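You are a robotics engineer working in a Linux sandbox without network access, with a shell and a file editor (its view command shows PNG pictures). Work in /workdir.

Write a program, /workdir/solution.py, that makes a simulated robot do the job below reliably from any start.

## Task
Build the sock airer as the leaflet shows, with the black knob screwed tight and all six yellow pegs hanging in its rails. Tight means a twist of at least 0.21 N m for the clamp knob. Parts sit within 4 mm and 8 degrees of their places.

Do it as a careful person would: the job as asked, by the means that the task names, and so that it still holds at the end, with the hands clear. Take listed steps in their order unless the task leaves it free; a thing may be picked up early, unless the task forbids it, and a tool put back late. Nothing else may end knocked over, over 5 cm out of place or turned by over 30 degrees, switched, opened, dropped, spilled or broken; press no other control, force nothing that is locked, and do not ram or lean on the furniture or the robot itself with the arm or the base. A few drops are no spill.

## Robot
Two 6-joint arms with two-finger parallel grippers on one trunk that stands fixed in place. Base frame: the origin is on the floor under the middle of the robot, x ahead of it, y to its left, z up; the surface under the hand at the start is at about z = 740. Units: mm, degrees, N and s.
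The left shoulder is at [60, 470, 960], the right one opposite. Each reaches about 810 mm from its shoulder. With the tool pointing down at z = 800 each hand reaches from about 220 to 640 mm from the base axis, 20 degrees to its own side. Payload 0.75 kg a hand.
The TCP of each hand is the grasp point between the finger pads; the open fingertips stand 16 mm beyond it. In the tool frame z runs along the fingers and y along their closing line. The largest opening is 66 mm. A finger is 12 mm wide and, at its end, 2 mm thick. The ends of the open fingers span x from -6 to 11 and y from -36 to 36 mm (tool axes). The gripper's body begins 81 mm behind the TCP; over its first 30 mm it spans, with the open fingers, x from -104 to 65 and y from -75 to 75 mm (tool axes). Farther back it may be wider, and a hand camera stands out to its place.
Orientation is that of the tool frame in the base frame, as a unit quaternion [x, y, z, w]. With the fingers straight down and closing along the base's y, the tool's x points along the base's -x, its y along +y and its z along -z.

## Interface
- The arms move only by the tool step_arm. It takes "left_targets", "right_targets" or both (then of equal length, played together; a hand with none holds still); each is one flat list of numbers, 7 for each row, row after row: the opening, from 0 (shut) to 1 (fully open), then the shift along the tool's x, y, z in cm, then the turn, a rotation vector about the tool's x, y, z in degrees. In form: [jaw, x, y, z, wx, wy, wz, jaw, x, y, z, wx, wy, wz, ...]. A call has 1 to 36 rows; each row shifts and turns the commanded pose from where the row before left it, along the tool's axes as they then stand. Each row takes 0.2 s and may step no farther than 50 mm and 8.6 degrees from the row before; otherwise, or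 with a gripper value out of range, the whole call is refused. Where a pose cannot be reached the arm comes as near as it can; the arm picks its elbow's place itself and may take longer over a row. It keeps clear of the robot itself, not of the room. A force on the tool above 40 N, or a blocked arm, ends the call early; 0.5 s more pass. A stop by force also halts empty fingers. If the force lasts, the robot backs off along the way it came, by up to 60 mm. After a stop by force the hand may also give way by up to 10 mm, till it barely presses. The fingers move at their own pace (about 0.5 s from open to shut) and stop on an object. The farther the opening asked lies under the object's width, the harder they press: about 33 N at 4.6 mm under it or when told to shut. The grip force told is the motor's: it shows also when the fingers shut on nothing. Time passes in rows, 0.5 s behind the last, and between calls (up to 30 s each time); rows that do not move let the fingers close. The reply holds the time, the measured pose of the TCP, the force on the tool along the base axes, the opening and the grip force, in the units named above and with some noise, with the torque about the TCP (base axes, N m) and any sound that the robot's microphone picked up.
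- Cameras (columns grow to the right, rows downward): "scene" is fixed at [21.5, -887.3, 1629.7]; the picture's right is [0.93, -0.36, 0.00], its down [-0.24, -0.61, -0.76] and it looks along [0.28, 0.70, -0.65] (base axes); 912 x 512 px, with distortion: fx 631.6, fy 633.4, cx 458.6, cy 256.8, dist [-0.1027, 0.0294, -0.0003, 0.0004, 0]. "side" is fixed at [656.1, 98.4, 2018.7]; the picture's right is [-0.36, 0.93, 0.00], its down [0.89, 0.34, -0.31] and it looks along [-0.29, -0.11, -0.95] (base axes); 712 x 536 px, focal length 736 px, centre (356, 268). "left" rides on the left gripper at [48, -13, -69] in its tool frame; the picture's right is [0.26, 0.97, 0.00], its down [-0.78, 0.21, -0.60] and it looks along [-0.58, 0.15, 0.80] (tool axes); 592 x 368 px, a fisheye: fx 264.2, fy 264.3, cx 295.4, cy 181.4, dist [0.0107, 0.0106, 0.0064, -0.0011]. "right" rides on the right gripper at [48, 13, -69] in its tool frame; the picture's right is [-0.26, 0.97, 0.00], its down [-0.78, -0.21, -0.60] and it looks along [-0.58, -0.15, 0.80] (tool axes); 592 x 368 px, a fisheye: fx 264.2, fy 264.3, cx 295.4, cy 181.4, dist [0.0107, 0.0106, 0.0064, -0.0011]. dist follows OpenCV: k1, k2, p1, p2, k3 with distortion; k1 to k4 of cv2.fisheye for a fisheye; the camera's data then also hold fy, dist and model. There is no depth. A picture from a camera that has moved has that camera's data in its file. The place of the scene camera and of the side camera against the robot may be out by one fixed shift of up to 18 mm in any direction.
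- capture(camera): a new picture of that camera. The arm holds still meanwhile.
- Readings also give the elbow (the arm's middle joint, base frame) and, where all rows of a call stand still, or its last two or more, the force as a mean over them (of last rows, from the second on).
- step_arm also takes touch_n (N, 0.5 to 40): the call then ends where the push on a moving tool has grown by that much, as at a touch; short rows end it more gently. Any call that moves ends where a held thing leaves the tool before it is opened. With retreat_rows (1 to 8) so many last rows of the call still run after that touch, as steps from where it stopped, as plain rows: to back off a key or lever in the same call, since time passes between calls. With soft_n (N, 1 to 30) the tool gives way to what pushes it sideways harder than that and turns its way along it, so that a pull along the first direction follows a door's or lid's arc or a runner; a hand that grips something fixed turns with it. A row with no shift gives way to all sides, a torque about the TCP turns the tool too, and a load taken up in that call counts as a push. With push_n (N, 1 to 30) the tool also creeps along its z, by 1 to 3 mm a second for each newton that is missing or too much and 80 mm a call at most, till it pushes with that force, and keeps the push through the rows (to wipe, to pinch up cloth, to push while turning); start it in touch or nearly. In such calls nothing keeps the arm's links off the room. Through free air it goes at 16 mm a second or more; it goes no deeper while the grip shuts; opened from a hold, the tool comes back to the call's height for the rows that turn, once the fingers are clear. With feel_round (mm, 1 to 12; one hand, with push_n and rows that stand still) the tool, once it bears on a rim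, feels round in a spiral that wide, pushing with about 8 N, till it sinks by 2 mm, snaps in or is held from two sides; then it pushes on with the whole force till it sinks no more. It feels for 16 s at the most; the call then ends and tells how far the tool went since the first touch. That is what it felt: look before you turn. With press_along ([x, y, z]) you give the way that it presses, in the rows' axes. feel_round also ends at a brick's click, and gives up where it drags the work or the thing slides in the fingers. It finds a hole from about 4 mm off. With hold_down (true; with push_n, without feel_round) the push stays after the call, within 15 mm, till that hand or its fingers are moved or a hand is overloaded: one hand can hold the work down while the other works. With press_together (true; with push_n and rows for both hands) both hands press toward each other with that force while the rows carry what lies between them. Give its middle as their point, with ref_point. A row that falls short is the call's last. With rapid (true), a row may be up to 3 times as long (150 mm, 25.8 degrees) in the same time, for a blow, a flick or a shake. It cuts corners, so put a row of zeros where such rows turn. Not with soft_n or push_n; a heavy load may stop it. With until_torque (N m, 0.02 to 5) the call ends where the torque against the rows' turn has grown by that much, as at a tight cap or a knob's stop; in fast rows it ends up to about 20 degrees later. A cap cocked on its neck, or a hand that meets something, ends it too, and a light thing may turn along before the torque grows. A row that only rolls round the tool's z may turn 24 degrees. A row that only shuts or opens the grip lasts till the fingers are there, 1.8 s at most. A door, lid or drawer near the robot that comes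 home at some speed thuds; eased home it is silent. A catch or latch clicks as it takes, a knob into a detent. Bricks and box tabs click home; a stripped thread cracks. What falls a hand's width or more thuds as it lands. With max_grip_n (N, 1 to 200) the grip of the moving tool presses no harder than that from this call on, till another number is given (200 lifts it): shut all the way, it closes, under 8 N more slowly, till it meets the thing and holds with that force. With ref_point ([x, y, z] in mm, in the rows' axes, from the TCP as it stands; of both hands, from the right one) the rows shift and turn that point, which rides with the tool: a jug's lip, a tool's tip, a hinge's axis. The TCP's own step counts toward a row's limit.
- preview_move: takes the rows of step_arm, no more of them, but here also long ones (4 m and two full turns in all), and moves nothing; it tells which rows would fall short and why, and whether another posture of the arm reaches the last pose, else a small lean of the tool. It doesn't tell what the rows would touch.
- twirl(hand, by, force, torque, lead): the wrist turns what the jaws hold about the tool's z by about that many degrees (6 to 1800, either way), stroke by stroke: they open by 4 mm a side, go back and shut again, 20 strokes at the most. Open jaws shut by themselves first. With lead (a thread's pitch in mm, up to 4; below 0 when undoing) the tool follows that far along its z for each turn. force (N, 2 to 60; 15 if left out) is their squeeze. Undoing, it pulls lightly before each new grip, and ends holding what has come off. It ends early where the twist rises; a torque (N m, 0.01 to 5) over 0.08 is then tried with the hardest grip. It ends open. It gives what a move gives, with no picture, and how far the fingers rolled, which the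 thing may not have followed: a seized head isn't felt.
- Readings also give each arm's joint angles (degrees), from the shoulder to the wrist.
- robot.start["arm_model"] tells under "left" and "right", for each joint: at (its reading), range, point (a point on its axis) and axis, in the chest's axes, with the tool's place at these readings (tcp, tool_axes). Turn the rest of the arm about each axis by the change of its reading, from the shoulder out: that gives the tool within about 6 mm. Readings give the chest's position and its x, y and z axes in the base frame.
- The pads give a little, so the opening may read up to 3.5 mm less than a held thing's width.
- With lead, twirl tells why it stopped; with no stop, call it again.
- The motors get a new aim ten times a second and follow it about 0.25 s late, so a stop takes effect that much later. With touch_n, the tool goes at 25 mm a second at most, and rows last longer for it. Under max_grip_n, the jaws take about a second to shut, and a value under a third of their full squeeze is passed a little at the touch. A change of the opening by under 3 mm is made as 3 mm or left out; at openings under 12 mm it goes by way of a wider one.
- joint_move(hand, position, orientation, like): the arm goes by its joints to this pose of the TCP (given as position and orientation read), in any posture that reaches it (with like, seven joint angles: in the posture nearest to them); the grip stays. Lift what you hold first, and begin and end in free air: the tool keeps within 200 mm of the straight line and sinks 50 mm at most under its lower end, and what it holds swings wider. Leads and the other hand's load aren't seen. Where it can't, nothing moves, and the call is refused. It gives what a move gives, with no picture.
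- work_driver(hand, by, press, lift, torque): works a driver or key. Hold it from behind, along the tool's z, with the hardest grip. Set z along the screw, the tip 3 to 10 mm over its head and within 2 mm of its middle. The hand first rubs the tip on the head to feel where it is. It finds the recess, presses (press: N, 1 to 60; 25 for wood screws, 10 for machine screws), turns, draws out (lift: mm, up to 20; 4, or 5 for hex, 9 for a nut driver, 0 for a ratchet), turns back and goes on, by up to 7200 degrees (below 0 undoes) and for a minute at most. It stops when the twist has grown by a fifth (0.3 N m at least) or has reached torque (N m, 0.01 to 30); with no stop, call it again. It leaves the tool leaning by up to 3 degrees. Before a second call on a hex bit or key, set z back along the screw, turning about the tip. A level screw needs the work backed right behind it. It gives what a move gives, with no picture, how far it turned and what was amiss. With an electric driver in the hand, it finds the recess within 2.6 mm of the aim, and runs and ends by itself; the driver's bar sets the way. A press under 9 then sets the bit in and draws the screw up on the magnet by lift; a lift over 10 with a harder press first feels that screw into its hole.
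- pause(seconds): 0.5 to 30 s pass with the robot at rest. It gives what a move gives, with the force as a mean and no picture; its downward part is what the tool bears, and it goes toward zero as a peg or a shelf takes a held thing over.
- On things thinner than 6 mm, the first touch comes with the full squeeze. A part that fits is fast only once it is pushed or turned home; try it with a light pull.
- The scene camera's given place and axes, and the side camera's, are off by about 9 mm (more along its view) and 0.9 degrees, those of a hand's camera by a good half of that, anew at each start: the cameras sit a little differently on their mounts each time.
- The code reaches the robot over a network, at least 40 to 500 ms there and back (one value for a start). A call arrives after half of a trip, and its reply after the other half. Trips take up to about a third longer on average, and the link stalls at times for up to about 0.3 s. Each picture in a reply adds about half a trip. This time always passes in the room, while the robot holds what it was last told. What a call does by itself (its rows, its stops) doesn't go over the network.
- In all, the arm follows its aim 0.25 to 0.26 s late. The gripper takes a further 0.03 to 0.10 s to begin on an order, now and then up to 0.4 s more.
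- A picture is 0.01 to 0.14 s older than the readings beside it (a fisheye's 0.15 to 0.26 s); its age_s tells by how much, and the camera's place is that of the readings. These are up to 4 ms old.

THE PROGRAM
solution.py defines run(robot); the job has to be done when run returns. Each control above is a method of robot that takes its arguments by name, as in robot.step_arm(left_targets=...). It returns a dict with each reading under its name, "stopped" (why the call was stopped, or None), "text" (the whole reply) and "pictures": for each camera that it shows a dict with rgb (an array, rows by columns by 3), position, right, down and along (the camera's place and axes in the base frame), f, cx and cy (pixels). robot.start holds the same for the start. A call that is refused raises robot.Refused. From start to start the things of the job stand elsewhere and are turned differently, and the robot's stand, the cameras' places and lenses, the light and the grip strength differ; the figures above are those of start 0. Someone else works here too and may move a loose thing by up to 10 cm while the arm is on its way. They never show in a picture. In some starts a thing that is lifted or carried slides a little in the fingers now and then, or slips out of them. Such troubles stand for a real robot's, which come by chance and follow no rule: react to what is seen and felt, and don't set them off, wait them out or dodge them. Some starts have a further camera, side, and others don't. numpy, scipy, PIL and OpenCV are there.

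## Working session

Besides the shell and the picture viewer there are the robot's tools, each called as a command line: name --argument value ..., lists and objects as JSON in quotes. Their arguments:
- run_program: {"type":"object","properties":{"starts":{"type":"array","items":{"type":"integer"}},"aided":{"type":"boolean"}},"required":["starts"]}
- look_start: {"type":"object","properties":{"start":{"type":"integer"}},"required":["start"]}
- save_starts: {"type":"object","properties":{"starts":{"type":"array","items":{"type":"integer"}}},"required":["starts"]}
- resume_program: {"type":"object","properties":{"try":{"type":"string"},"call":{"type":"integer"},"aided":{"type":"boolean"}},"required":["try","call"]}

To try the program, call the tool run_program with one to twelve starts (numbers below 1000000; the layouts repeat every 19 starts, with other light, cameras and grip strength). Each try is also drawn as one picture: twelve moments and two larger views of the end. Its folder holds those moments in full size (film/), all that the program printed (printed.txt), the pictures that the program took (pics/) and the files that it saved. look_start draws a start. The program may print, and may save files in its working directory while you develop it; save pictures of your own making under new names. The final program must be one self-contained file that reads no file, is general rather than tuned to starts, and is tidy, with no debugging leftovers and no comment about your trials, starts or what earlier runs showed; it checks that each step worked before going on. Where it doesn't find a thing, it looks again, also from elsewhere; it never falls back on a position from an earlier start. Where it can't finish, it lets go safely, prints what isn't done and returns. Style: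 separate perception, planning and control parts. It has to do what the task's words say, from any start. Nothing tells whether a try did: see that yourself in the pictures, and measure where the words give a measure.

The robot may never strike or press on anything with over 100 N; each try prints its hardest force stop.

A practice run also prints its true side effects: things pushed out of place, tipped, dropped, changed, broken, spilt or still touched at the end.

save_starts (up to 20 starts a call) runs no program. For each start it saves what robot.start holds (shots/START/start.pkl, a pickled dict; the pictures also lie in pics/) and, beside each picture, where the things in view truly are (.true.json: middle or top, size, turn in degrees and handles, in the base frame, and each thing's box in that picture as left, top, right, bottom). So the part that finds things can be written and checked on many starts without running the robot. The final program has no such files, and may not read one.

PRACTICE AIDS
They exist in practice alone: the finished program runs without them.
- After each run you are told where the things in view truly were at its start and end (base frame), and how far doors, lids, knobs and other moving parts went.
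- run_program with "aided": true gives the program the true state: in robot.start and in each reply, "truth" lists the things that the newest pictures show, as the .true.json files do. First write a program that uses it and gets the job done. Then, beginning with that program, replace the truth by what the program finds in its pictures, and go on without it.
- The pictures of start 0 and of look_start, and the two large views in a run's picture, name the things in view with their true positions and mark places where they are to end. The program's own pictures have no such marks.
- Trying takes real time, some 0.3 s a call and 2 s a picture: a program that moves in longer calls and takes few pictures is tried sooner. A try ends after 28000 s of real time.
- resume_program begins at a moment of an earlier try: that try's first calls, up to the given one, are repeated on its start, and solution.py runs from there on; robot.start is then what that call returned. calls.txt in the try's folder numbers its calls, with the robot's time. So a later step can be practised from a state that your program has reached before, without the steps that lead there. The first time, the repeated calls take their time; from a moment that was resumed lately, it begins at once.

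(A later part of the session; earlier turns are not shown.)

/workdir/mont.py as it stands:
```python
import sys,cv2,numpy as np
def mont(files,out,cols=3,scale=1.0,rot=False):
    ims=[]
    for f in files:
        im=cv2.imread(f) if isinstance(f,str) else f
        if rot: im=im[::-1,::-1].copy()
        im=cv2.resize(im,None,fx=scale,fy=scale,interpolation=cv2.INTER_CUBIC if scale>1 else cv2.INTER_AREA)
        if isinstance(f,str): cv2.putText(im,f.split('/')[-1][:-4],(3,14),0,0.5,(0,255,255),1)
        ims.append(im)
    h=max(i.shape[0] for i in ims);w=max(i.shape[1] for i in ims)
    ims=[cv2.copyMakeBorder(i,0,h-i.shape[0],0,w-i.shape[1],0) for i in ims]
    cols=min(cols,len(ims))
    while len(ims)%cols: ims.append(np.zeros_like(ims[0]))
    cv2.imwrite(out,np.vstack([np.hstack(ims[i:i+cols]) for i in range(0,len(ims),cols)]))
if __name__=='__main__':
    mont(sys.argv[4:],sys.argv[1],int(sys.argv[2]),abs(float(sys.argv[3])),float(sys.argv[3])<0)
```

```bash
cd /workdir && cat dev/vis0.py dev/fit0.py dev/fing2.py
```

```text
import numpy as np, cv2
from scipy.spatial.transform import Rotation as Rot
def T(R=np.eye(3),p=(0,0,0)):
    M=np.eye(4);M[:3,:3]=R;M[:3,3]=p;return M
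def Rz(a): return Rot.from_euler('z',a,degrees=True).as_matrix()
def ex(d): return T(Rot.from_rotvec(d[3:]).as_matrix(),d[:3])
def lg(M): return np.r_[M[:3,3],Rot.from_matrix(M[:3,:3]).as_rotvec()]
inv=np.linalg.inv
def tf(M,P): return P@M[:3,:3].T+M[:3,3]
class View:
    def __init__(s,pic):
        s.pic=pic;s.rgb=pic['rgb'];s.img=s.rgb.astype(np.float32)
        s.pose=T(Rot.from_matrix(np.c_[pic['right'],pic['down'],pic['along']]).as_matrix(),pic['position'])
        s.f=np.array([pic['f'],pic['fy']]);s.c=np.array([pic['cx'],pic['cy']]);s.k=pic['dist']
    def proj(s,P):
        r=np.hypot(P[...,0],P[...,1])+1e-9;t=np.arctan2(r,P[...,2]);u=t*t;k=s.k
        return P[...,:2]*(t*(1+u*(k[0]+u*(k[1]+u*(k[2]+u*k[3]))))/r)[...,None]*s.f+s.c
    def ray(s,px):
        m=(np.asarray(px,float)-s.c)/s.f;d=np.hypot(m[...,0],m[...,1])+1e-9;t=d.copy();k=s.k
        for _ in range(6):
            u=t*t;t=d/(1+u*(k[0]+u*(k[1]+u*(k[2]+u*k[3]))))
        return np.concatenate([m*(np.sin(t)/d)[...,None],np.cos(t)[...,None]],-1)
X,Y,Z=np.eye(3)
class Shape:
    def __init__(s): s.P=[];s.D=[];s.N1=[];s.N2=[];s.kind=[];s.boxes=[];s.cyls=[];s.tag=[]
    def line(s,a,b,n1,n2,n,kind=0,tag=''):
        a=np.array(a,float);b=np.array(b,float)
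        for t in (np.arange(n)+1.)/(n+1):
            s.P.append(a+(b-a)*t);s.D.append((b-a)/np.linalg.norm(b-a));s.N1.append(n1);s.N2.append(n2);s.kind.append(kind);s.tag.append(tag)
    def rect(s,c,hx,hy,up,nx,ny,hole=False,cut=0,tag=''):
        c=np.array(c,float);g=-1 if hole else 1
        for e in (1,-1):
            if nx: s.line(c+[-hx+cut,e*hy,0],c+[hx-cut,e*hy,0],up*Z,g*e*Y,nx,hole,tag)
            if ny: s.line(c+[e*hx,-hy+cut,0],c+[e*hx,hy-cut,0],up*Z,g*e*X,ny,hole,tag)
    def uprights(s,c,hx,hy,z0,z1,n,tag=''):
        for e in (1,-1):
            for g in (1,-1): s.line([c[0]+e*hx,c[1]+g*hy,z0],[c[0]+e*hx,c[1]+g*hy,z1],e*X,g*Y,n,0,tag)
    def circle(s,r,z,up,n,hole=False,tag=''):
        for a in np.arange(n)*2*np.pi/n:
            u=np.array([np.cos(a),np.sin(a),0]);s.P.append(u*r+Z*z);s.D.append(np.cross(Z,u));s.N1.append(up*Z);s.N2.append(-u if hole else u);s.kind.append(hole);s.tag.append(tag)
    def done(s):
        for k in ('P','D','N1','N2','kind','tag'): setattr(s,k,np.array(getattr(s,k)))
        return s
    def blocks(s,eye,P,m=-0.6):
        hit=np.zeros(len(P),bool);d=P-eye;d[np.abs(d)<1e-9]=1e-9
        for lo,hi in s.boxes:
            a=(np.array(lo)-m-eye)/d;b=(np.array(hi)+m-eye)/d
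            t0=np.minimum(a,b).max(1);t1=np.maximum(a,b).min(1);hit|=(t0<t1)&(t0<1)&(t1>0)
        for r,z0,z1 in s.cyls:
            A=(d[:,:2]**2).sum(1);B=d[:,:2]@eye[:2];C=eye[:2]@eye[:2]-(r+m)**2;q=B*B-A*C;sq=np.sqrt(np.maximum(q,0))
            a=(z0-m-eye[2])/d[:,2];b=(z1+m-eye[2])/d[:,2]
            t0=np.maximum((-B-sq)/A,np.minimum(a,b));t1=np.minimum((-B+sq)/A,np.maximum(a,b));hit|=(q>0)&(t0<t1)&(t0<1)&(t1>0)
        return hit
DIM=dict(b_r=70,b_h=12,b_hl=1,b_s=15,b_top=50,b_hole=9.5,
 r_w=12.5,r_h=18,w_l=127,r_l=100,w_h1=66,w_h2=114,r_h1=87,r_hole=6.25,r_holey=6.25,r_chole=6.5,r_n=13,r_nh=9,r_cw=12.5,
 g_hx=10,g_hy=9,g_z0=50,g_z1=64,g_sx=5.5,g_sy=5.5,
 h_w=27,h_h=12,h_hole=6.5,d_r=25,d_h=10,d_hole=4.75,k_r=16,k_h=22,
 p_w=9,p_sh=150,p_sp=6,p_spz=176,p_top=202,p_r=4,pb_w=35,pb_h=40,
 bl_x=72,bl_y=48,bl_h=36,bl_hx=48,bl_hy=24,bl_hole=6.5)
def shapes(D):
    g=type('o',(),D);S={}
    s=Shape();s.circle(g.b_r,g.b_h,1,80,tag='rim');s.circle(g.b_r,g.b_hl,-1,80,tag='foot');s.rect([0,0,g.b_top],g.b_s,g.b_s,1,6,6,cut=2,tag='top');s.rect([0,0,g.b_top],g.b_hole,g.b_hole,1,8,8,True,tag='hole')
    s.cyls=[(g.b_r,0,g.b_h)];s.boxes=[([-g.b_s,-g.b_s,0],[g.b_s,g.b_s,g.b_top])];S['airer base']=s.done()
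    for nm,L,H in (('white rail',g.w_l,[g.w_h1,g.w_h2]),('red rail',g.r_l,[g.r_h1])):
        s=Shape()
        for e in (1,-1):
            c=e*(L+g.r_n)/2;h=(L-g.r_n)/2
            s.rect([c,0,g.r_h],h,g.r_w,1,22,6,tag='top');s.rect([c,0,0],h,g.r_w,-1,22,6,tag='foot');s.uprights([c,0],h,g.r_w,0,g.r_h,4,tag='up')
            s.boxes.append(([c-h,-g.r_w,0],[c+h,g.r_w,g.r_h]))
            for x in H: s.rect([e*x,0,g.r_h],g.r_hole,g.r_holey,1,5,5,True,tag='hole')
        z0,z1=(0,g.r_nh) if nm[0]=='w' else (g.r_nh,g.r_h)
        s.rect([0,0,z1],g.r_chole,g.r_chole,1,5,5,True,tag='chole');s.rect([0,0,z1],g.r_n,g.r_cw,1,6,0,tag='ctop');s.rect([0,0,z0],g.r_n,g.r_cw,-1,6,0,tag='cfoot')
        s.boxes.append(([-g.r_n,-g.r_cw,z0],[g.r_n,g.r_cw,z1]));S[nm]=s.done()
    s=Shape();s.rect([0,0,g.g_z1],g.g_hx,g.g_hy,1,6,6,cut=2,tag='top');s.rect([0,0,g.g_z0],g.g_hx,g.g_hy,-1,6,6,cut=2,tag='neck');s.uprights([0,0],g.g_hx-.5,g.g_hy-.5,g.g_z0,g.g_z1,5,tag='head')
    s.uprights([0,0],g.g_sx,g.g_sy,0,g.g_z0,16,tag='stem');s.rect([0,0,0],g.g_sx,g.g_sy,-1,4,4,tag='foot');s.boxes=[([-g.g_sx,-g.g_sy,0],[g.g_sx,g.g_sy,g.g_z0]),([-g.g_hx+.5,-g.g_hy+.5,g.g_z0],[g.g_hx-.5,g.g_hy-.5,g.g_z1])];S['sock peg']=s.done()
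    s=Shape();s.rect([0,0,g.h_h],g.h_w,g.h_w,1,12,12,cut=6,tag='top');s.rect([0,0,0],g.h_w,g.h_w,-1,12,12,cut=6,tag='foot');s.rect([0,0,g.h_h],g.h_hole,g.h_hole,1,5,5,True,tag='hole');s.boxes=[([-g.h_w,-g.h_w,0],[g.h_w,g.h_w,g.h_h])];S['square hub']=s.done()
    s=Shape();s.circle(g.d_r,g.d_h,1,50,tag='top');s.circle(g.d_r,0,-1,50,tag='foot');s.circle(g.d_hole,g.d_h,1,20,True,tag='hole');s.cyls=[(g.d_r,0,g.d_h)];S['round clamp disc']=s.done()
    s=Shape();s.circle(g.k_r,g.k_h,1,40,tag='top');s.circle(g.k_r,0,-1,40,tag='foot');s.cyls=[(g.k_r,0,g.k_h)];S['clamp knob']=s.done()
    s=Shape();s.uprights([0,0],g.p_w,g.p_w,35,g.p_sh,30,tag='body');s.rect([0,0,g.p_sh],g.p_w,g.p_w,1,5,5,tag='shoulder');s.uprights([0,0],g.p_sp,g.p_sp,g.p_sh,g.p_spz,10,tag='spigot');s.rect([0,0,g.p_spz],g.p_sp,g.p_sp,1,4,4,tag='sptop');s.circle(g.p_r,g.p_top,1,12,tag='stud')
    s.boxes=[([-g.p_w,-g.p_w,0],[g.p_w,g.p_w,g.p_sh]),([-g.p_sp,-g.p_sp,0],[g.p_sp,g.p_sp,g.p_spz])];s.cyls=[(g.p_r,0,g.p_top)];S['airer post']=s.done()
    for nm,hx,hy,h in (('post block',g.pb_w,g.pb_w,g.pb_h),('peg block',g.bl_x,g.bl_y,g.bl_h)):
        s=Shape();s.rect([0,0,h],hx,hy,1,16,16,cut=3,tag='top');s.rect([0,0,0],hx,hy,-1,16,16,cut=3,tag='foot');s.uprights([0,0],hx,hy,0,h,6,tag='up');s.boxes=[([-hx,-hy,0],[hx,hy,h])]
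        if nm[1]=='e':
            for i in (-1,0,1):
                for j in (-1,1): s.rect([i*g.bl_hx,j*g.bl_hy,h],g.bl_hole,g.bl_hole,1,4,4,True,tag='hole')
        S[nm]=s.done()
    return S
def truth_poses(things):
    out=[]
    for t in things:
        if t['name'] in ('roller cover','leaflet') or t.get('tilt',0)>5: continue
        out.append([t['name'],T(Rz(t['yaw']),[t['centre'][0],t['centre'][1],t['foot_top_z'][0]])])
    return out
def finger_mask(v):
    g=cv2.GaussianBlur(v.img,(0,0),1.5)
    m=v.__dict__.get('fm')
    return m
def visible(v,cam,objs,i,S):
    nm,M=objs[i];s=S[nm];eye=tf(inv(M),cam[:3,3]);d=eye-s.P;d/=np.linalg.norm(d,axis=1)[:,None]
    f1=(d*s.N1).sum(1);f2=(d*s.N2).sum(1)
    ok=np.where(s.kind==1,f1>0.1,np.maximum(f1,f2)>0.05)
    W=tf(M,s.P)
    for j,(n2,M2) in enumerate(objs):
        I=inv(M2);ok&=~S[n2].blocks(tf(I,cam[:3,3]),tf(I,W),-0.6 if j==i or 'post' in n2 and 'post' in nm else 1.0)
    C=tf(inv(cam),W);px=v.proj(C);ok&=(px[:,0]>8)&(px[:,0]<584)&(px[:,1]>8)&(px[:,1]<360)&(np.linalg.norm(px-v.c,axis=1)<285)
    if v.mask is not None:
        q=np.clip(px,0,[591,367]).astype(int);ok&=~v.mask[q[:,1],q[:,0]]
    tg=v.proj(C+0.1*s.D@(inv(cam)@M)[:3,:3].T)-px;tg/=np.linalg.norm(tg,axis=1)[:,None]+1e-12
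    sil=(np.minimum(f1,f2)<0)&(s.kind==0)
    return np.nonzero(ok)[0],px,np.c_[-tg[:,1],tg[:,0]],sil
def profiles(v,px,n,R,step=0.5):
    o=np.arange(-R-1,R+1.01,step);t=np.c_[n[:,1],-n[:,0]];acc=0
    for w in (-1,0,1):
        q=(px[:,None]+n[:,None]*o[None,:,None]+w*t[:,None]).astype(np.float32)
        acc=acc+cv2.remap(v.img,q[...,0],q[...,1],cv2.INTER_CUBIC,borderMode=cv2.BORDER_REPLICATE)/3
    k=int(round(1/step));g=np.linalg.norm(acc[:,2*k:]-acc[:,:-2*k],axis=2)
    return o[k:-k],g
def draw(v,cam,objs,S,sc=2):
    im=cv2.resize(v.rgb[...,::-1],None,fx=sc,fy=sc,interpolation=cv2.INTER_CUBIC)
    for i in range(len(objs)):
        id,px,n,sil=visible(v,cam,objs,i,S)
        for p in px[id]: cv2.circle(im,tuple(np.round(((p+.5)*sc-.5)*16).astype(int)),12,(255,0,255),-1,cv2.LINE_AA,4)
    return im
from vis0 import *
from scipy.optimize import minimize
def classes(v):
    f=cv2.GaussianBlur(v.img,(0,0),1)+6;r,g,b=f[...,0],f[...,1],f[...,2]
    return {'red':(r>1.7*g)&(r>1.7*b),'blue':(b>1.35*r)&(b>1.1*g),'yel':(g>2.0*b)&(r>g)&(r<1.6*g),'green':(g>1.08*r)&(g>1.05*b)}
def surface(nm):
    if nm=='red rail': return 'red',np.array([[x,y,14] for x in np.linspace(-95,95,20) for y in(-6,6)])
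    if nm=='square hub': return 'blue',np.array([[x,y,9] for x in (-20,-10,10,20) for y in(-20,-10,10,20)])
    if nm=='round clamp disc': return 'blue',np.array([[17*np.cos(a),17*np.sin(a),8] for a in np.arange(14)*.45])
    if nm=='sock peg': return 'yel',np.array([[0,0,z] for z in (10,25,40,52,56,60)])
    if nm=='white rail': return 'ng',np.array([[x,y,14] for x in np.linspace(-120,120,20) for y in(-6,6)])
    if nm=='airer base': return 'ng',np.array([[62*np.cos(a),62*np.sin(a),10] for a in np.arange(30)*.21])
    return None,None
def coarse(v,cam,objs):
    C=classes(v);C['ng']=~C['green']&~C['red']&~C['blue'];pts={}
    for nm,M in objs:
        c,p=surface(nm)
        if c: pts.setdefault(c,[]).append(tf(M,p))
    pts={c:np.vstack(p) for c,p in pts.items()};d=np.zeros(6);piv=T(p=[0,0,85])
    sc=np.array([5,5,5,.04,.04,.04])
    for sg in (14,7,3):
        maps={c:cv2.GaussianBlur(np.where(v.mask,.3,C[c]).astype(np.float32),(0,0),sg) for c in pts}
        def cost(d):
            I=inv(cam@piv@ex(d*sc)@inv(piv));t=0
            for c,p in pts.items():
                q=v.proj(tf(I,p)).astype(np.float32);t-=cv2.remap(maps[c],q[None,:,0],q[None,:,1],cv2.INTER_LINEAR,borderValue=.3).sum()*(.5 if c=='ng' else 1)
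            return t+.35*d@d
        d=minimize(cost,d,method='Nelder-Mead',options=dict(initial_simplex=np.vstack([d,d+np.eye(6)*sg/14]),xatol=.02,fatol=.02,maxfev=400)).x
    return cam@piv@ex(d*sc)@inv(piv)
def match(v,cam,objs,S,sg):
    out=[]
    for i,(nm,M) in enumerate(objs):
        id,px,n,sil=visible(v,cam,objs,i,S)
        if not len(id): continue
        o,g=profiles(v,px[id],n[id],max(3,round(2.5*sg)))
        pk=(g[:,1:-1]>=g[:,:-2])&(g[:,1:-1]>g[:,2:])&(g[:,1:-1]>7)
        w=pk*np.sqrt(g[:,1:-1])*np.exp(-o[1:-1]**2/2/sg**2);k=w.argmax(1)+1;r=np.arange(len(id));ok=w.max(1)>0
        a,b,c=g[r,k-1],g[r,k],g[r,k+1];off=o[k]+.25*(a-c)/np.minimum(a-2*b+c,-1e-6)
        out.append((i,id[ok],(px[id]+n[id]*off[:,None])[ok],n[id][ok],np.minimum(b[ok]/30,1)))
    return out
def fitcam(v,cam,objs,S,sched=(6,5,4,3,2,2,1.5,1,1,1),prior=None):
    for sg in sched:
        m=match(v,cam,objs,S,sg)
        W=np.vstack([tf(objs[i][1],S[objs[i][0]].P[id]) for i,id,*_ in m]);q=np.vstack([x[2] for x in m]);n=np.vstack([x[3] for x in m]);w0=np.concatenate([x[4] for x in m])
        for it in range(4):
            C=tf(inv(cam),W);p0=v.proj(C);r=((p0-q)*n).sum(1)
            G=np.stack([((v.proj(C+e*.01)-p0)*n).sum(1)/.01 for e in np.eye(3)],1);J=-np.c_[G,np.cross(C,G)]
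            w=w0/(1+(r/(sg*.5))**2);H=J.T@(J*w[:,None])+np.diag([.01]*3+[100]*3)
            cam=cam@ex(-np.linalg.solve(H,J.T@(w*r)))
    return cam,(np.abs(r)<.7).mean(),len(r),m
def static_mask(views):
    mx=np.percentile([cv2.GaussianBlur(v.img.max(2),(0,0),1) for v in views],85,axis=0)
    m=(mx<88).astype(np.uint8);m=cv2.morphologyEx(m,cv2.MORPH_OPEN,np.ones((3,3)))
    return cv2.dilate(m,np.ones((9,9)))>0
import pickle,sys
sys.path[:0]=['dev','.']
from vis0 import *
from mont import mont
from scipy.optimize import least_squares
np.set_printoptions(suppress=True,linewidth=200,precision=3)
cams=[];NOM={}
ms={'left':[],'right':[]}
for s in range(19):
    d=pickle.load(open(f'shots/{s}/start.pkl','rb'))
    for h in ms:
        v=View(d['pictures'][h]);ms[h].append(lg(inv(T(Rot.from_quat(d[h+'_orientation']).as_matrix(),d[h+'_position']))@v.pose))
        if s not in (10,2): cams.append(dict(h=h,s=s,views=[(v,66.)],d=np.zeros(6)))
for h in ms:
    NOM[h]=ex(np.mean(ms[h],0));print(h,np.mean(ms[h],0),np.std(ms[h],0));print(NOM[h].round(4))
for s in (10,2):
    Lg=pickle.load(open(f'runs/004_start{s}/log.pkl','rb'))
    for h in ms:
        cams.append(dict(h=h,s=s,views=[(View(e['pic']),e['rep'][h+'_width']) for e in Lg if e.get('tag')=='jaw' and e['h']==h][:5],d=np.zeros(6)))
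# edges: inner far, inner near, outer near : x,y at z=16 and slopes; tip z
th=np.array([-2,0,-.35,0.095, 10.3,0,.05,0, 8,1.7,.2,.43, 16.4])
def lines(th,w,side):
    def pt(k,z): return np.array([th[k]+th[k+2]*(16-z),side*(w/2+th[k+1]+th[k+3]*(16-z)),z])
    zt=th[12]
    return [(pt(0,13),pt(0,-35),16),(pt(4,13),pt(4,-35),16),(pt(8,12),pt(8,-18),16),(pt(0,zt)+[1.5,0,0],pt(0,zt)+[7.5,0,0],6)]
def samples(th,w,cam,sel=None):
    P=[];D=[]
    for side in (1,-1):
        L=lines(th,w,side);facing=(w/2-side*cam[1,3])
        use=[2]+([0,3] if facing>12 and w>25 else [])
        if sel is not None: use=sel[side]
        else: SEL[side]=use
        for k in use:
            a,b,n=L[k];t=np.linspace(0,1,n)[:,None];P.append(a+(b-a)*t);D.append(np.tile((b-a)/np.linalg.norm(b-a),(n,1)))
    return np.vstack(P),np.vstack(D)
def campose(c,d): return T(p=d[:3])@NOM[c['h']]@ex(np.r_[0,0,0,np.radians(d[3:])])
for sg in (8,8,6,4,3,2,1.5,1,1,1,1):
    for c in cams:
        c['m']=[];cam=campose(c,c['d'])
        for v,w in c['views']:
            SEL={};P,D=samples(th,w,cam);px=v.proj(tf(inv(cam),P));tg=v.proj(tf(inv(cam),P+.1*D))-px;tg/=np.linalg.norm(tg,axis=1)[:,None];n=np.c_[-tg[:,1],tg[:,0]]
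            o,g=profiles(v,px,n,max(3,round(2.5*sg)))
            pk=(g[:,1:-1]>=g[:,:-2])&(g[:,1:-1]>g[:,2:])&(g[:,1:-1]>15)
            ww=pk*np.sqrt(g[:,1:-1])*np.exp(-o[1:-1]**2/2/sg**2);k=ww.argmax(1)+1;r=np.arange(len(px));ok=ww.max(1)>0
            a,b,cc=g[r,k-1],g[r,k],g[r,k+1];off=o[k]+.25*(a-cc)/np.minimum(a-2*b+cc,-1e-6)
            c['m'].append((v,w,SEL,px+n*off[:,None],n,ok))
    def res(c,th,d):
        cam=campose(c,d);return np.concatenate([((v.proj(tf(inv(cam),samples(th,w,cam,sel)[0]))-q)*n).sum(1)*ok for v,w,sel,q,n,ok in c['m']])
    for it in range(3):
        N=13+6*len(cams);H=np.zeros((N,N));g=np.zeros(N);R=[]
        for i,c in enumerate(cams):
            r=res(c,th,c['d']);R.append(r);J=np.stack([(res(c,th+e[:13]*1e-3,c['d']+e[13:]*1e-3)-r)/1e-3 for e in np.eye(19)],1)
            w=1/(1+(r/(sg*.5))**2)/sg**2*4;ix=np.r_[:13,13+6*i:19+6*i];H[np.ix_(ix,ix)]+=J.T@(J*w[:,None]);g[ix]+=J.T@(w*r)
            a=NOM[c['h']][:3,2];pr=np.eye(6)/.09;pr[:3,:3]=inv(np.eye(3)*1.8**2+np.outer(a,a)*20);H[np.ix_(ix[13:],ix[13:])]+=pr;g[ix[13:]]+=pr@c['d']
        H[:13,:13]+=np.diag([.3,.3,300,300]*3+[.3])*(30 if sg>3 else 1)
        d=-np.linalg.solve(H,g);th=th+d[:13]
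        for i,c in enumerate(cams): c['d']=c['d']+d[13+6*i:19+6*i]
    print(sg,np.median(np.abs(np.concatenate(R))),th)
for c,r in list(zip(cams,R))[-4:]: print(c['s'],c['h'],c['d'],np.median(np.abs(r)))
print(np.array([np.mean(np.abs(r)<.6) for r in R]).round(2));D=np.array([c['d'] for c in cams]);print(D.mean(0),D.std(0),np.linalg.norm(D[:,:3],axis=1).round(1))

print((D[:,:3]@NOM['left'][:3,:3])[[c['h']=='left' for c in cams]].std(0))
from scipy.optimize import minimize
def hulls(p,w,side):
    def sec(z,y0,y1): return [[x,side*(w/2+y),z] for x in (-2-.35*(16-z),8+.2*(16-z)) for y in (y0,y1)]
    wedge=sec(16.4,0,1.7)+sec(-35,4.8,23.5)
    body=sum([sec(p[1]+p[2]*np.sin(a),.095*(16-p[1]-p[2]*np.sin(a))+p[3]*np.sin(a),p[0]+p[2]*np.cos(a)) for a in np.radians([90,60,30,0])],[])+sec(-60,7,p[4])
    return [np.array(wedge),np.array(body)]
def mask(v,cam,p,w):
    m=np.zeros((368,592),np.uint8)
    for side in (1,-1):
        for P in hulls(p,w,side):
            C=tf(inv(cam),P);C[:,2]=np.maximum(C[:,2],2);hl=cv2.convexHull((C[:,:2]/C[:,2:]).astype(np.float32),returnPoints=False)[:,0]
            U=C[hl]/np.linalg.norm(C[hl],axis=1)[:,None];t=np.linspace(0,1,8,endpoint=False)[:,None]
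            B=(U[:,None]*(1-t)+np.roll(U,-1,0)[:,None]*t).reshape(-1,3)
            cv2.fillPoly(m,[np.round(v.proj(B)*8).astype(np.int32)],1,8,3)
    return m
data=[(v,campose(c,c['d']),w,cv2.GaussianBlur(v.img.max(2),(0,0),1)<62) for c in cams[-4:] for v,w in c['views']]
yy,xx=np.mgrid[:368,:592];ins=np.hypot(xx-295,yy-181)<280
def cost(p): return sum((((mask(v,cam,p,w)>0)!=d)&ins).sum() for v,cam,w,d in data)
p0=np.array([25,-42,14,0,35.]);p=minimize(cost,p0,method='Nelder-Mead',options=dict(initial_simplex=np.vstack([p0,p0+np.eye(5)*4]),maxfev=250)).x;print(p)
ims=[]
for k in (0,3,7,9,13,15):
    v,cam,w,d=data[k];im=(255*(v.rgb[...,::-1]/255.)**.55).astype(np.uint8);cs,_=cv2.findContours(mask(v,cam,p,w),cv2.RETR_LIST,cv2.CHAIN_APPROX_NONE);cv2.drawContours(im,cs,-1,(255,0,255),1);ims.append(im)
mont(ims,'view/a.png',3,1)
```

View /workdir/start0/pics/000_scene.png

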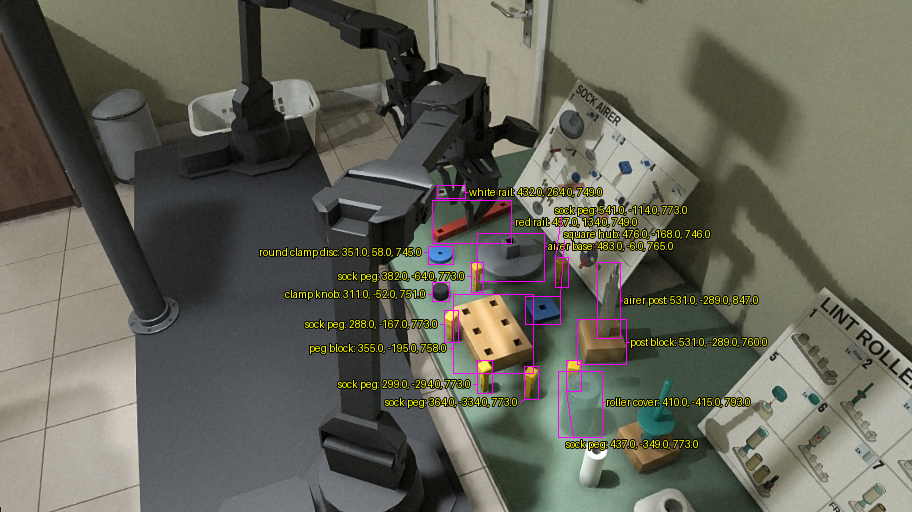

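View /workdir/start0/pics/000_side.png

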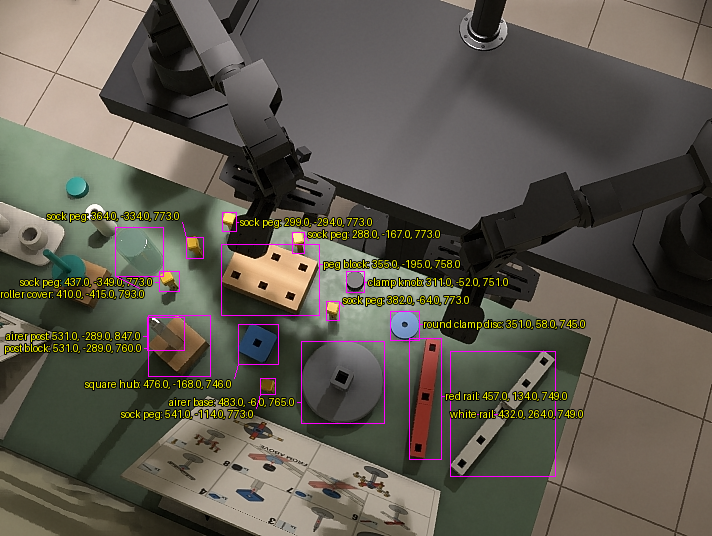

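```bash
cd /workdir && cat dev/kin0.py dev/ex3.py && python3 -c "
import json
d=json.load(open('shots/0/pics/000_scene.true.json')) if __import__('os').path.exists('shots/0/pics/000_scene.true.json') else None
print(d)
"; ls shots/0 shots/0/pics; ls runs/004_start10 runs/004_start10/pics | head -30; head -c 1500 runs/004_start10/calls.txt
```

```text
import pickle,sys
sys.path[:0]=['dev','.']
from vis0 import *
from exlib import fk,ik,Ry,Rx
from scipy.optimize import least_squares
np.set_printoptions(suppress=True,linewidth=200,precision=2)
C=pickle.load(open('dev/cal2.pkl','rb'))
def mount(h):
    s=1 if h=='right' else -1
    p=np.array([48,13*s,-69.]);return p
def jac(h,q):
    p0,R0=fk(h,q);J=[]
    for e in np.eye(6):
        p,R=fk(h,q+e*.01);J.append(np.r_[p-p0,Rot.from_matrix(R@R0.T).as_rotvec(degrees=True)]/.01)
    return np.array(J).T
def grav(h,q):
    def hts(q):
        p,R=fk(h,q);w=p-R[:,2]*199.7;el=960+300*np.cos(np.radians(q[1]))-60*np.sin(np.radians(q[1]))
        return .8*(960+el)/2+1.0*(el+w[2])/2+.8*(w+R[:,2]*90-R[:,0]*10)[2]
    return np.array([(hts(q)-hts(q+e*.01))/np.radians(.01)*9.81e-3 for e in np.eye(6)])
if __name__=='__main__':
  for s in (10,2,9):
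    for h in ('left','right'):
        rows=[r for r in C[s]['rows'] if r[2]==h and r[3]=='cal']
        if len(rows)<10: continue
        Tr=[T(Rot.from_quat(r[4][h+'_orientation']).as_matrix(),r[4][h+'_position']) for r in rows]
        M0=np.mean([lg(inv(t)@r[0]) for t,r in zip(Tr,rows)],0);M=ex(M0)
        if s==10: print(h,'mount',M0[:3],M[:3,:3].round(4).tolist())
        Q=[ik(h,(r[0]@inv(M))[:3,3],(r[0]@inv(M))[:3,:3]) for r in rows];G=[grav(h,q) for q in Q]
        def resid(x,mode):
            out=[]
            for q,g,r in zip(Q,G,rows):
                dq=x[:6].copy()
                if mode>0: dq[1:5]+=x[12:16]*g[1:5]
                if mode>1: dq+=x[16:22]*(q-np.mean(Q,0))/57
                p,R=fk(h,q+dq);cam=T(R,p)@ex(np.r_[x[6:9],np.radians(x[9:12])])@M
                if mode>2: cam=ex(np.r_[x[22:25],0,0,0])@cam
                e=np.r_[r[1][:3,3]-cam[:3,3],Rot.from_matrix(r[1][:3,:3]@cam[:3,:3].T).as_rotvec(degrees=True)*5];out.append(e)
            return np.array(out)
        for mode in range(4):
            x=least_squares(lambda x:np.r_[resid(x,mode).ravel(),x*.15],np.zeros(25),loss='soft_l1').x
            print(s,h,mode,'rms',resid(x,mode).std(0)/[1,1,1,5,5,5],'dq',x[:6],'mount',x[6:12],x[12:][np.abs(x[12:])>1e-4])
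def path_ok(a,p,R):
    rv=Rot.from_matrix(a.R.T@R).as_rotvec()
    if np.linalg.norm(rv)>2.4: return False
    for t in np.linspace(0.1,1,10):
        pp=a.p+(p-a.p)*t;RR=a.R@Rot.from_rotvec(rv*t).as_matrix()
        q=ik(a.h,pp,RR)
        if q is None or q[4]<25 or q[4]>115 or abs(q[5])>160 or q[1]>62 or q[2]<35 or abs(q[3])>70: return False
        if np.linalg.norm(pp[:2]-POST)<210 and pp[2]<1000: return False
    return True
def run(robot):
    global POST
    tr={t['name']:t for t in robot.start['truth']}
    POST=np.array(tr['airer post']['centre'][:2]);B=np.array(tr['airer base']['centre'])
    L=Arm(robot,'left');Rr=Arm(robot,'right')
    rng=np.random.default_rng(1)
    park={'left':[250,420,1050],'right':[250,-420,1050]}
    Rr.go(park['right'],DOWN)
    for a,sg in ((L,1),(Rr,-1)):
        n=0
        while n<26:
            p=np.array([rng.uniform(330,520),sg*rng.uniform(-30,330),rng.uniform(880,1040)])
            R=Rz(-sg*rng.uniform(-70,150))@Ry(-rng.uniform(-30,30))@DOWN
            if not path_ok(a,p,R): continue
            c=p+R@[48,0,-69];d=R@[-.58,0,.8];g=c+d*(c[2]-750)/-d[2]
            if d[2]>-0.55 or not(330<g[0]<600 and B[1]-330<g[1]<B[1]+250): continue
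            a.go(p,R,quiet=True,hold=1);a.snap('cal');n+=1
        a.go([420,sg*130,1030],a.R,quiet=True);a.go([420,sg*130,1030],tool(-sg*20,0),quiet=True)
        a.go([480,sg*90,1000],tool(-sg*20,20),quiet=True)
        for j in (1,.75,.5,.25,0,1):
            a.jaw=j;a.go(a.p,a.R,quiet=True,hold=3);a.snap('jaw');print(j,a.last[a.h+'_width'])
        if a is L:
            a.go([380,130,1000],tool(-45,0),quiet=True)
            a.go([380,110,900],tool(-45,0),quiet=True)
            q0=ik('left',a.p,a.R)
            for j in range(6):
                q=q0.copy()
                for d in [3]+[-.25,-.25,-.25,-.25,-.5,-.5,-.5,-.5,-1,-1]+[.5,.5,.5,.5]:
                    q[j]+=d;a.go(*fk('left',q),quiet=True);LOG[-1].update(j=j,q=q.copy())
                    if j in(0,3,4,5) and abs(d)>.3 or d==3 or j==0: a.snap('fr%d'%j)
            a.go([380,130,1000],tool(-45,0),quiet=True)
        a.go(park[a.h],DOWN)
    save()
{'time_s': 0.0, 'things': [{'name': 'airer base', 'centre': [483.0, -6.0, 765.0], 'size': [140.0, 140.0, 50.0], 'yaw': -94.0, 'tilt': 0, 'foot_top_z': [740.0, 790.0], 'box': [477, 233, 544, 281]}, {'name': 'airer post', 'centre': [531.0, -289.0, 847.0], 'size': [18.0, 18.0, 202.0], 'yaw': -109.0, 'tilt': 0, 'foot_top_z': [746.0, 948.0], 'box': [597, 262, 620, 338]}, {'name': 'square hub', 'centre': [476.0, -168.0, 746.0], 'size': [54.0, 54.0, 12.0], 'yaw': -4.0, 'tilt': 0, 'foot_top_z': [740.0, 752.0], 'box': [525, 296, 560, 324]}, {'name': 'white rail', 'centre': [432.0, 264.0, 749.0], 'size': [254.0, 25.0, 18.0], 'yaw': 161.0, 'tilt': 0, 'foot_top_z': [740.0, 758.0], 'box': [437, 185, 465, 198]}, {'name': 'red rail', 'centre': [457.0, 134.0, 749.0], 'size': [200.0, 25.0, 18.0], 'yaw': 12.0, 'tilt': 0, 'foot_top_z': [740.0, 758.0], 'box': [432, 200, 511, 243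]}, {'name': 'sock peg', 'centre': [541.0, -114.0, 773.0], 'size': [20.0, 18.0, 66.0], 'yaw': -82.0, 'tilt': 0, 'foot_top_z': [740.0, 806.0], 'box': [555, 257, 568, 287]}, {'name': 'sock peg', 'centre': [288.0, -167.0, 773.0], 'size': [20.0, 18.0, 66.0], 'yaw': -146.0, 'tilt': 0, 'foot_top_z': [740.0, 806.0], 'box': [444, 310, 458, 342]}, {'name': 'sock peg', 'centre': [299.0, -294.0, 773.0], 'size': [20.0, 18.0, 66.0], 'yaw': -83.0, 'tilt': 0, 'foot_top_z': [740.0, 806.0], 'box': [477, 360, 492, 393]}, {'name': 'sock peg', 'centre': [364.0, -334.0, 773.0], 'size': [20.0, 18.0, 66.0], 'yaw': 34.0, 'tilt': 0, 'foot_top_z': [740.0, 806.0], 'box': [524, 366, 538, 399]}, {'name': 'sock peg', 'centre': [382.0, -64.0, 773.0], 'size': [20.0, 18.0, 66.0], 'yaw': -85.0, 'tilt': 0, 'foot_top_z': [740.0, 806.0], 'box': [471, 262, 483, 292]}, {'name': 'sock peg', 'centre': [437.0, -349.0, 773.0], 'size': [20.0, 18.0, 66.0], 'yaw': 142.0, 'tilt': 0, 'foot_top_z': [740.0, 806.0], 'box': [566, 360, 581, 391]}, {'name': 'round clamp disc', 'centre': [351.0, 58.0, 745.0], 'size': [50.0, 50.0, 10.0], 'yaw': 87.0, 'tilt': 0, 'foot_top_z': [740.0, 750.0], 'box': [428, 246, 453, 264]}, {'name': 'clamp knob', 'centre': [311.0, -52.0, 751.0], 'size': [32.0, 32.0, 22.0], 'yaw': -94.0, 'tilt': 0, 'foot_top_z': [740.0, 762.0], 'box': [432, 282, 449, 301]}, {'name': 'peg block', 'centre': [355.0, -195.0, 758.0], 'size': [144.0, 96.0, 36.0], 'yaw': -90.0, 'tilt': 0, 'foot_top_z': [740.0, 776.0], 'box': [453, 294, 533, 373]}, {'name': 'roller cover', 'centre': [410.0, -415.0, 793.0], 'size': [55.0, 55.0, 106.0], 'yaw': 90.0, 'tilt': 0, 'foot_top_z': [740.0, 846.0], 'box': [558, 371, 602, 437]}, {'name': 'post block', 'centre': [531.0, -289.0, 760.0], 'size': [70.0, 70.0, 40.0], 'yaw': -109.0, 'tilt':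 0, 'foot_top_z': [740.0, 780.0], 'box': [577, 319, 626, 364]}]}
shots/0:
pics
start.pkl

shots/0/pics:
000_left.json
000_left.png
000_left.true.json
000_right.json
000_right.png
000_right.true.json
000_scene.json
000_scene.png
000_scene.true.json
000_side.json
000_side.png
000_side.true.json
runs/004_start10:
calls.txt
film
film.png
log.pkl
pics
printed.txt
solution.py

runs/004_start10/pics:
000_left.json
000_left.png
000_right.json
000_right.png
000_scene.json
000_scene.png
000_side.json
000_side.png
004_left.json
004_left.png
006_left.json
006_left.png
009_left.json
009_left.png
011_left.json
011_left.png
014_left.json
014_left.png
016_left.json
016_left.png
1 2.0 s step_arm
2 5.4 s step_arm
3 5.5 s capture
4 8.0 s step_arm
5 8.0 s capture
6 10.7 s step_arm
7 10.8 s capture
8 12.9 s step_arm
9 13.0 s capture
10 16.0 s step_arm
11 16.1 s capture
12 18.6 s step_arm
13 18.7 s capture
14 20.3 s step_arm
15 20.4 s capture
16 22.5 s step_arm
17 22.6 s capture
18 24.6 s step_arm
19 24.7 s capture
20 27.2 s step_arm
21 27.3 s capture
22 28.9 s step_arm
23 29.0 s capture
24 30.3 s step_arm
25 30.4 s capture
26 32.2 s step_arm
27 32.3 s capture
28 35.2 s step_arm
29 35.3 s capture
30 37.1 s step_arm
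31 37.2 s capture
32 39.9 s step_arm
33 40.0 s capture
34 42.2 s step_arm
35 42.2 s capture
36 44.9 s step_arm
37 45.0 s capture
38 48.5 s step_arm
39 48.6 s capture
40 50.4 s step_arm
41 50.5 s capture
42 52.5 s step_arm
43 52.6 s capture
44 55.3 s step_arm
45 55.4 s capture
46 57.3 s step_arm
47 57.4 s capture
48 59.0 s step_arm
49 59.1 s capture
50 61.6 s step_arm
51 61.7 s capture
52 63.5 s step_arm
53 63.6 s capture
54 65.7 s step_arm
55 67.3 s step_arm
56 68.5 s step_arm
57 70.0 s step_arm
58 70.0 s capture
59 71.7 s step_arm
60 71.8 s capture
61 73.5 s step_arm
62 73.5 s capture
63 75.0 s step_arm
64 75.1 s capture
65 76.8 s step_arm
66 76.9 s capture
67 78.7 s step_arm
68 78.8 s capture
69 80.4 s step_arm
70 81.8 s step_arm
71 82.6 s step_arm
72 82.7 s capture
73 83.5 s step_arm
74 83.7 s capture
75 84.6 s step_arm
76 84.7 s capture
77 85.5 s step_arm
78 85.6 s capture
79 86.5 s step_arm
80 86.6 s capture
81 87.4 s step_arm
82 87.5 s ca
```

```bash
cd /workdir && mkdir -p src && cat > src/a_geometry.py <<'EOF'
"""Builds the sock airer with two arms, guided by the two hand cameras.

Parts of this file: geometry and kinematics, models of the things, perception, planning,
control, and the job itself. Lengths are in mm, angles in degrees, poses are 4 x 4 matrices.
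"""
import heapq
import itertools

import cv2
import numpy as np
from scipy import ndimage
from scipy.spatial.transform import Rotation

# ======================================================================================
# Geometry and kinematics
# ======================================================================================

X, Y, Z = np.eye(3)
TABLE_Z = 740.0
SIDES = ("left", "right")


def shift(x=0.0, y=0.0, z=0.0):
    """Pure translation; the arguments may be arrays."""
    x, y, z = np.broadcast_arrays(x, y, z)
    pose = np.tile(np.eye(4), x.shape + (1, 1))
    pose[..., :3, 3] = np.stack([x, y, z], -1)
    return pose


def turn(axis, degrees):
    """Pure rotation about "x", "y" or "z"; the angle may be an array."""
    angle = np.radians(degrees)
    i, j = {"x": (1, 2), "y": (2, 0), "z": (0, 1)}[axis]
    pose = np.tile(np.eye(4), np.shape(angle) + (1, 1))
    pose[..., i, i] = pose[..., j, j] = np.cos(angle)
    pose[..., j, i] = np.sin(angle)
    pose[..., i, j] = -np.sin(angle)
    return pose


def pose_of(rotation, position):
    pose = np.eye(4)
    pose[:3, :3], pose[:3, 3] = rotation, position
    return pose


def inverse(pose):
    result = np.zeros_like(pose)
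    result[..., :3, :3] = np.swapaxes(pose[..., :3, :3], -1, -2)
    result[..., :3, 3:] = -result[..., :3, :3] @ pose[..., :3, 3:]
    result[..., 3, 3] = 1.0
    return result


def carry(pose, points):
    """Points (n x 3) as seen from outside the frame or frames `pose`."""
    return points @ np.swapaxes(pose[..., :3, :3], -1, -2) + pose[..., None, :3, 3]


def from_twist(twist):
    """Pose from a shift and a rotation vector."""
    return pose_of(Rotation.from_rotvec(twist[3:], degrees=True).as_matrix(), twist[:3])


def to_twist(pose):
    rotation = Rotation.from_matrix(pose[..., :3, :3]).as_rotvec(degrees=True)
    return np.concatenate([pose[..., :3, 3], rotation], -1)


def length(vectors):
    return np.linalg.norm(vectors, axis=-1)


def unit(vectors):
    return vectors / (length(vectors)[..., None] + 1e-12)


def angle_between(a, b):
    return np.degrees(np.arccos(np.clip((unit(a) * unit(b)).sum(-1), -1, 1)))


def gap(a, b):
    """Distance and angle between two poses."""
    twist = to_twist(inverse(a) @ b)
    return length(twist[..., :3]), length(twist[..., 3:])


POINTING_DOWN = turn("y", 180)
SHOULDERS = {"left": np.array([60.0, 470.0, 960.0]), "right": np.array([60.0, -470.0, 960.0])}
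UPPER_ARM = (59.55, 300.0)
FOREARM = 300.0
WRIST_TO_TCP = 199.7
JOINT_LOW = np.array([-150.0, -70.0, 24.0, -120.0, 18.0, -168.0])
JOINT_HIGH = np.array([150.0, 66.0, 150.0, 120.0, 120.0, 168.0])


def link_frames(shoulder, joints):
    """Frames of the elbow, the wrist and the tool for joint angles (... x 6)."""
    q = np.moveaxis(np.asarray(joints, float), -1, 0)
    elbow = (shift(*shoulder) @ turn("z", q[0]) @ turn("y", q[1])
             @ shift(UPPER_ARM[0], 0, UPPER_ARM[1]) @ turn("y", q[2] - 90))
    wrist = elbow @ shift(FOREARM) @ turn("x", q[3]) @ turn("y", q[4])
    return elbow, wrist, wrist @ turn("x", q[5]) @ shift(WRIST_TO_TCP) @ turn("y", 90)


def solve_joints(shoulder, tool):
    """Joint angles for tool poses, elbow up and wrist bent down; NaN where out of reach."""
    wrist = tool[..., :3, 3] - WRIST_TO_TCP * tool[..., :3, 2] - shoulder
    reach, upper = length(wrist), np.hypot(*UPPER_ARM)
    crook = np.degrees(np.arctan2(*UPPER_ARM))
    with np.errstate(invalid="ignore"):
        at_shoulder = np.arccos((upper ** 2 + reach ** 2 - FOREARM ** 2) / (2 * upper * reach))
        at_elbow = np.arccos((upper ** 2 + FOREARM ** 2 - reach ** 2) / (2 * upper * FOREARM))
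    waist = np.degrees(np.arctan2(wrist[..., 1], wrist[..., 0]))
    lean = np.degrees(np.arctan2(length(wrist[..., :2]), wrist[..., 2]) - at_shoulder) - crook
    bend = 180 - np.degrees(at_elbow) + crook
    m = turn("y", 90 - lean - bend) @ turn("z", -waist) @ tool @ turn("y", -90)
    hand = np.degrees([np.arctan2(m[..., 1, 0], -m[..., 2, 0]),
                       np.arccos(np.clip(m[..., 0, 0], -1, 1)),
                       np.arctan2(m[..., 0, 1], m[..., 0, 2])])
    return np.stack([waist, lean, bend, *hand], -1)


def joint_margin(joints):
    """Degrees to the nearest end of the working range; negative outside of it."""
    margin = np.minimum(joints - JOINT_LOW, JOINT_HIGH - joints).min(-1)
    return np.nan_to_num(margin, nan=-99.0)


class ArmModel:
    """Where an arm's tool and camera truly are for given joint readings.

    `errors` holds the joints' offsets (6), the shift of the shoulder (3) and the shift and
    turn of the camera on its mount (6).
    """

    def __init__(self, side):
        self.side = side
        self.errors = np.zeros(15)
        s = 1.0 if side == "left" else -1.0
        axes = np.array([[0.256 * s, 0.967, 0], [-0.776, 0.205 * s, -0.596], [-0.576, 0.153 * s, 0.803]])
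        self.nominal_mount = pose_of(Rotation.from_matrix(axes.T).as_matrix(), [47.9, -12.7 * s, -69.0])

    def frames(self, joints):
        return link_frames(SHOULDERS[self.side] + self.errors[6:9], joints + self.errors[:6])

    def tool(self, joints):
        return self.frames(joints)[2]

    def mount(self):
        return self.nominal_mount @ from_twist(self.errors[9:])

    def camera(self, joints):
        return self.tool(joints) @ self.mount()

    def joints(self, tool):
        return solve_joints(SHOULDERS[self.side] + self.errors[6:9], tool) - self.errors[:6]
EOF
cat > dev/t1.py <<'EOF'
import sys,pickle;sys.path[:0]=['src','dev']
from a_geometry import *
np.set_printoptions(suppress=True,linewidth=200,precision=3)
d=pickle.load(open('shots/0/start.pkl','rb'))
print(d.keys()); print({k:(v if k!='rgb' else v.shape) for k,v in d['pictures']['left'].items()})
for h in SIDES:
    T=pose_of(Rotation.from_quat(d[h+'_orientation']).as_matrix(),d[h+'_position'])
    q=solve_joints(SHOULDERS[h],T);print(q,d[h+'_joint angles'] if h+'_joint angles' in d else None,to_twist(inverse(T)@link_frames(SHOULDERS[h],q)[2]))
q=np.random.uniform(JOINT_LOW,JOINT_HIGH,(1000,6));print(np.nanmedian(np.abs(solve_joints(SHOULDERS[h],link_frames(SHOULDERS[h],q)[2])-q).max(1)))
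print(d['text'])
EOF
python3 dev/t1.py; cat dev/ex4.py
```

```text
dict_keys(['stopped', 'text', 'time', 'left_position', 'left_orientation', 'left_ft_force', 'left_torque', 'left_width', 'left_grip_force', 'left_joint angles', 'left_elbow', 'right_position', 'right_orientation', 'right_ft_force', 'right_torque', 'right_width', 'right_grip_force', 'right_joint angles', 'right_elbow', 'chest position', 'chest axes', 'pictures', 'arm_model'])
{'position': array([ 277.9,  125.8, 1059.3]), 'right': array([-0.254,  0.967,  0.012]), 'down': array([0.78 , 0.198, 0.593]), 'along': array([ 0.571,  0.16 , -0.805]), 'f': 264.2, 'cx': 295.4, 'cy': 181.4, 'fy': 264.3, 'dist': array([ 0.011,  0.011,  0.006, -0.001]), 'model': 'fisheye', 'age_s': 0.224, 'rgb': (368, 592, 3)}
[-51.171  13.936  85.124  -0.07   81.585 -51.045] [51.2, 14.0, 0.0, 85.0, 0.1, 81.7, 51.0] [-0. -0.  0. -0.  0.  0.]
[50.685 10.628 82.694  0.064 87.323 50.567] [50.7, 10.6, 0.0, 82.7, 0.0, 87.3, 50.6] [0. 0. 0. 0. 0. 0.]
4.263256414560601e-14
time: 0.0
left_position: [325.7, 139.5, 989.9]
left_orientation: [0.001, 1.0, 0.004, -0.004]
left_ft_force: [0.2, 0.2, -0.7]
left_torque: [-0.01, 0.03, -0.01]
left_width: 66.1
left_grip_force: 0.1
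left_joint angles: [51.2, 14.0, 0.0, 85.0, 0.1, 81.7, 51.0]
left_elbow: [142.0, 369.1, 1237.0]
right_position: [320.3, -151.8, 1026.8]
right_orientation: [-0.001, 1.0, -0.004, -0.004]
right_ft_force: [0.6, -0.8, -0.4]
right_torque: [0.02, 0.01, 0.0]
right_width: 66.1
right_grip_force: 0.1
right_joint angles: [50.7, 10.6, 0.0, 82.7, 0.0, 87.3, 50.6]
right_elbow: [132.1, -381.9, 1244.0]
chest position: [-0.1, -0.0, 960.0]
chest axes: [[1.0, 0.0, 0.0], [0.0, 1.0, 0.0], [0.0, 0.0, 1.0]]
def run(robot):
    L=Arm(robot,'left');Rr=Arm(robot,'right')
    Rr.go([250,-420,1050],DOWN)
    L.go([400,110,900],tool(-45,0))
    L.go([420,130,840],tool(-45,0))
    q0=ik('left',L.p,L.R);q=q0.copy()
    for j,st in ((0,.03),(2,.05),(4,.06),(3,.06),(1,.05)):
        q[j]+=1.5 if j!=1 else 3;L.go(*fk('left',q),quiet=True,hold=5)
        for k in range(14):
            q[j]+=st*(k>1);L.go(*fk('left',q),quiet=True,hold=1);L.snap('fine%d'%j);LOG[-1].update(q=q.copy())
    save()
```

save_starts --starts '[19,38,57,1007,20,39,5003,77777,123456,999998,500000,31415]'

```text
shots/19: start.pkl, pics/000_scene.true.json, pics/000_right.true.json, pics/000_left.true.json, pics/000_side.true.json
shots/38: start.pkl, pics/000_scene.true.json, pics/000_right.true.json, pics/000_left.true.json, pics/000_side.true.json
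shots/57: start.pkl, pics/000_scene.true.json, pics/000_right.true.json, pics/000_left.true.json, pics/000_side.true.json
shots/1007: start.pkl, pics/000_scene.true.json, pics/000_right.true.json, pics/000_left.true.json, pics/000_side.true.json
shots/20: start.pkl, pics/000_scene.true.json, pics/000_right.true.json, pics/000_left.true.json, pics/000_side.true.json
shots/39: start.pkl, pics/000_scene.true.json, pics/000_right.true.json, pics/000_left.true.json, pics/000_side.true.json
shots/5003: start.pkl, pics/000_scene.true.json, pics/000_right.true.json, pics/000_left.true.json, pics/000_side.true.json
shots/77777: start.pkl, pics/000_scene.true.json, pics/000_right.true.json, pics/000_left.true.json, pics/000_side.true.json
shots/123456: start.pkl, pics/000_scene.true.json, pics/000_right.true.json, pics/000_left.true.json, pics/000_side.true.json
shots/999998: start.pkl, pics/000_scene.true.json, pics/000_right.true.json, pics/000_left.true.json, pics/000_side.true.json
shots/500000: start.pkl, pics/000_scene.true.json, pics/000_right.true.json, pics/000_left.true.json, pics/000_side.true.json
shots/31415: start.pkl, pics/000_scene.true.json, pics/000_right.true.json, pics/000_left.true.json, pics/000_side.true.json
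```

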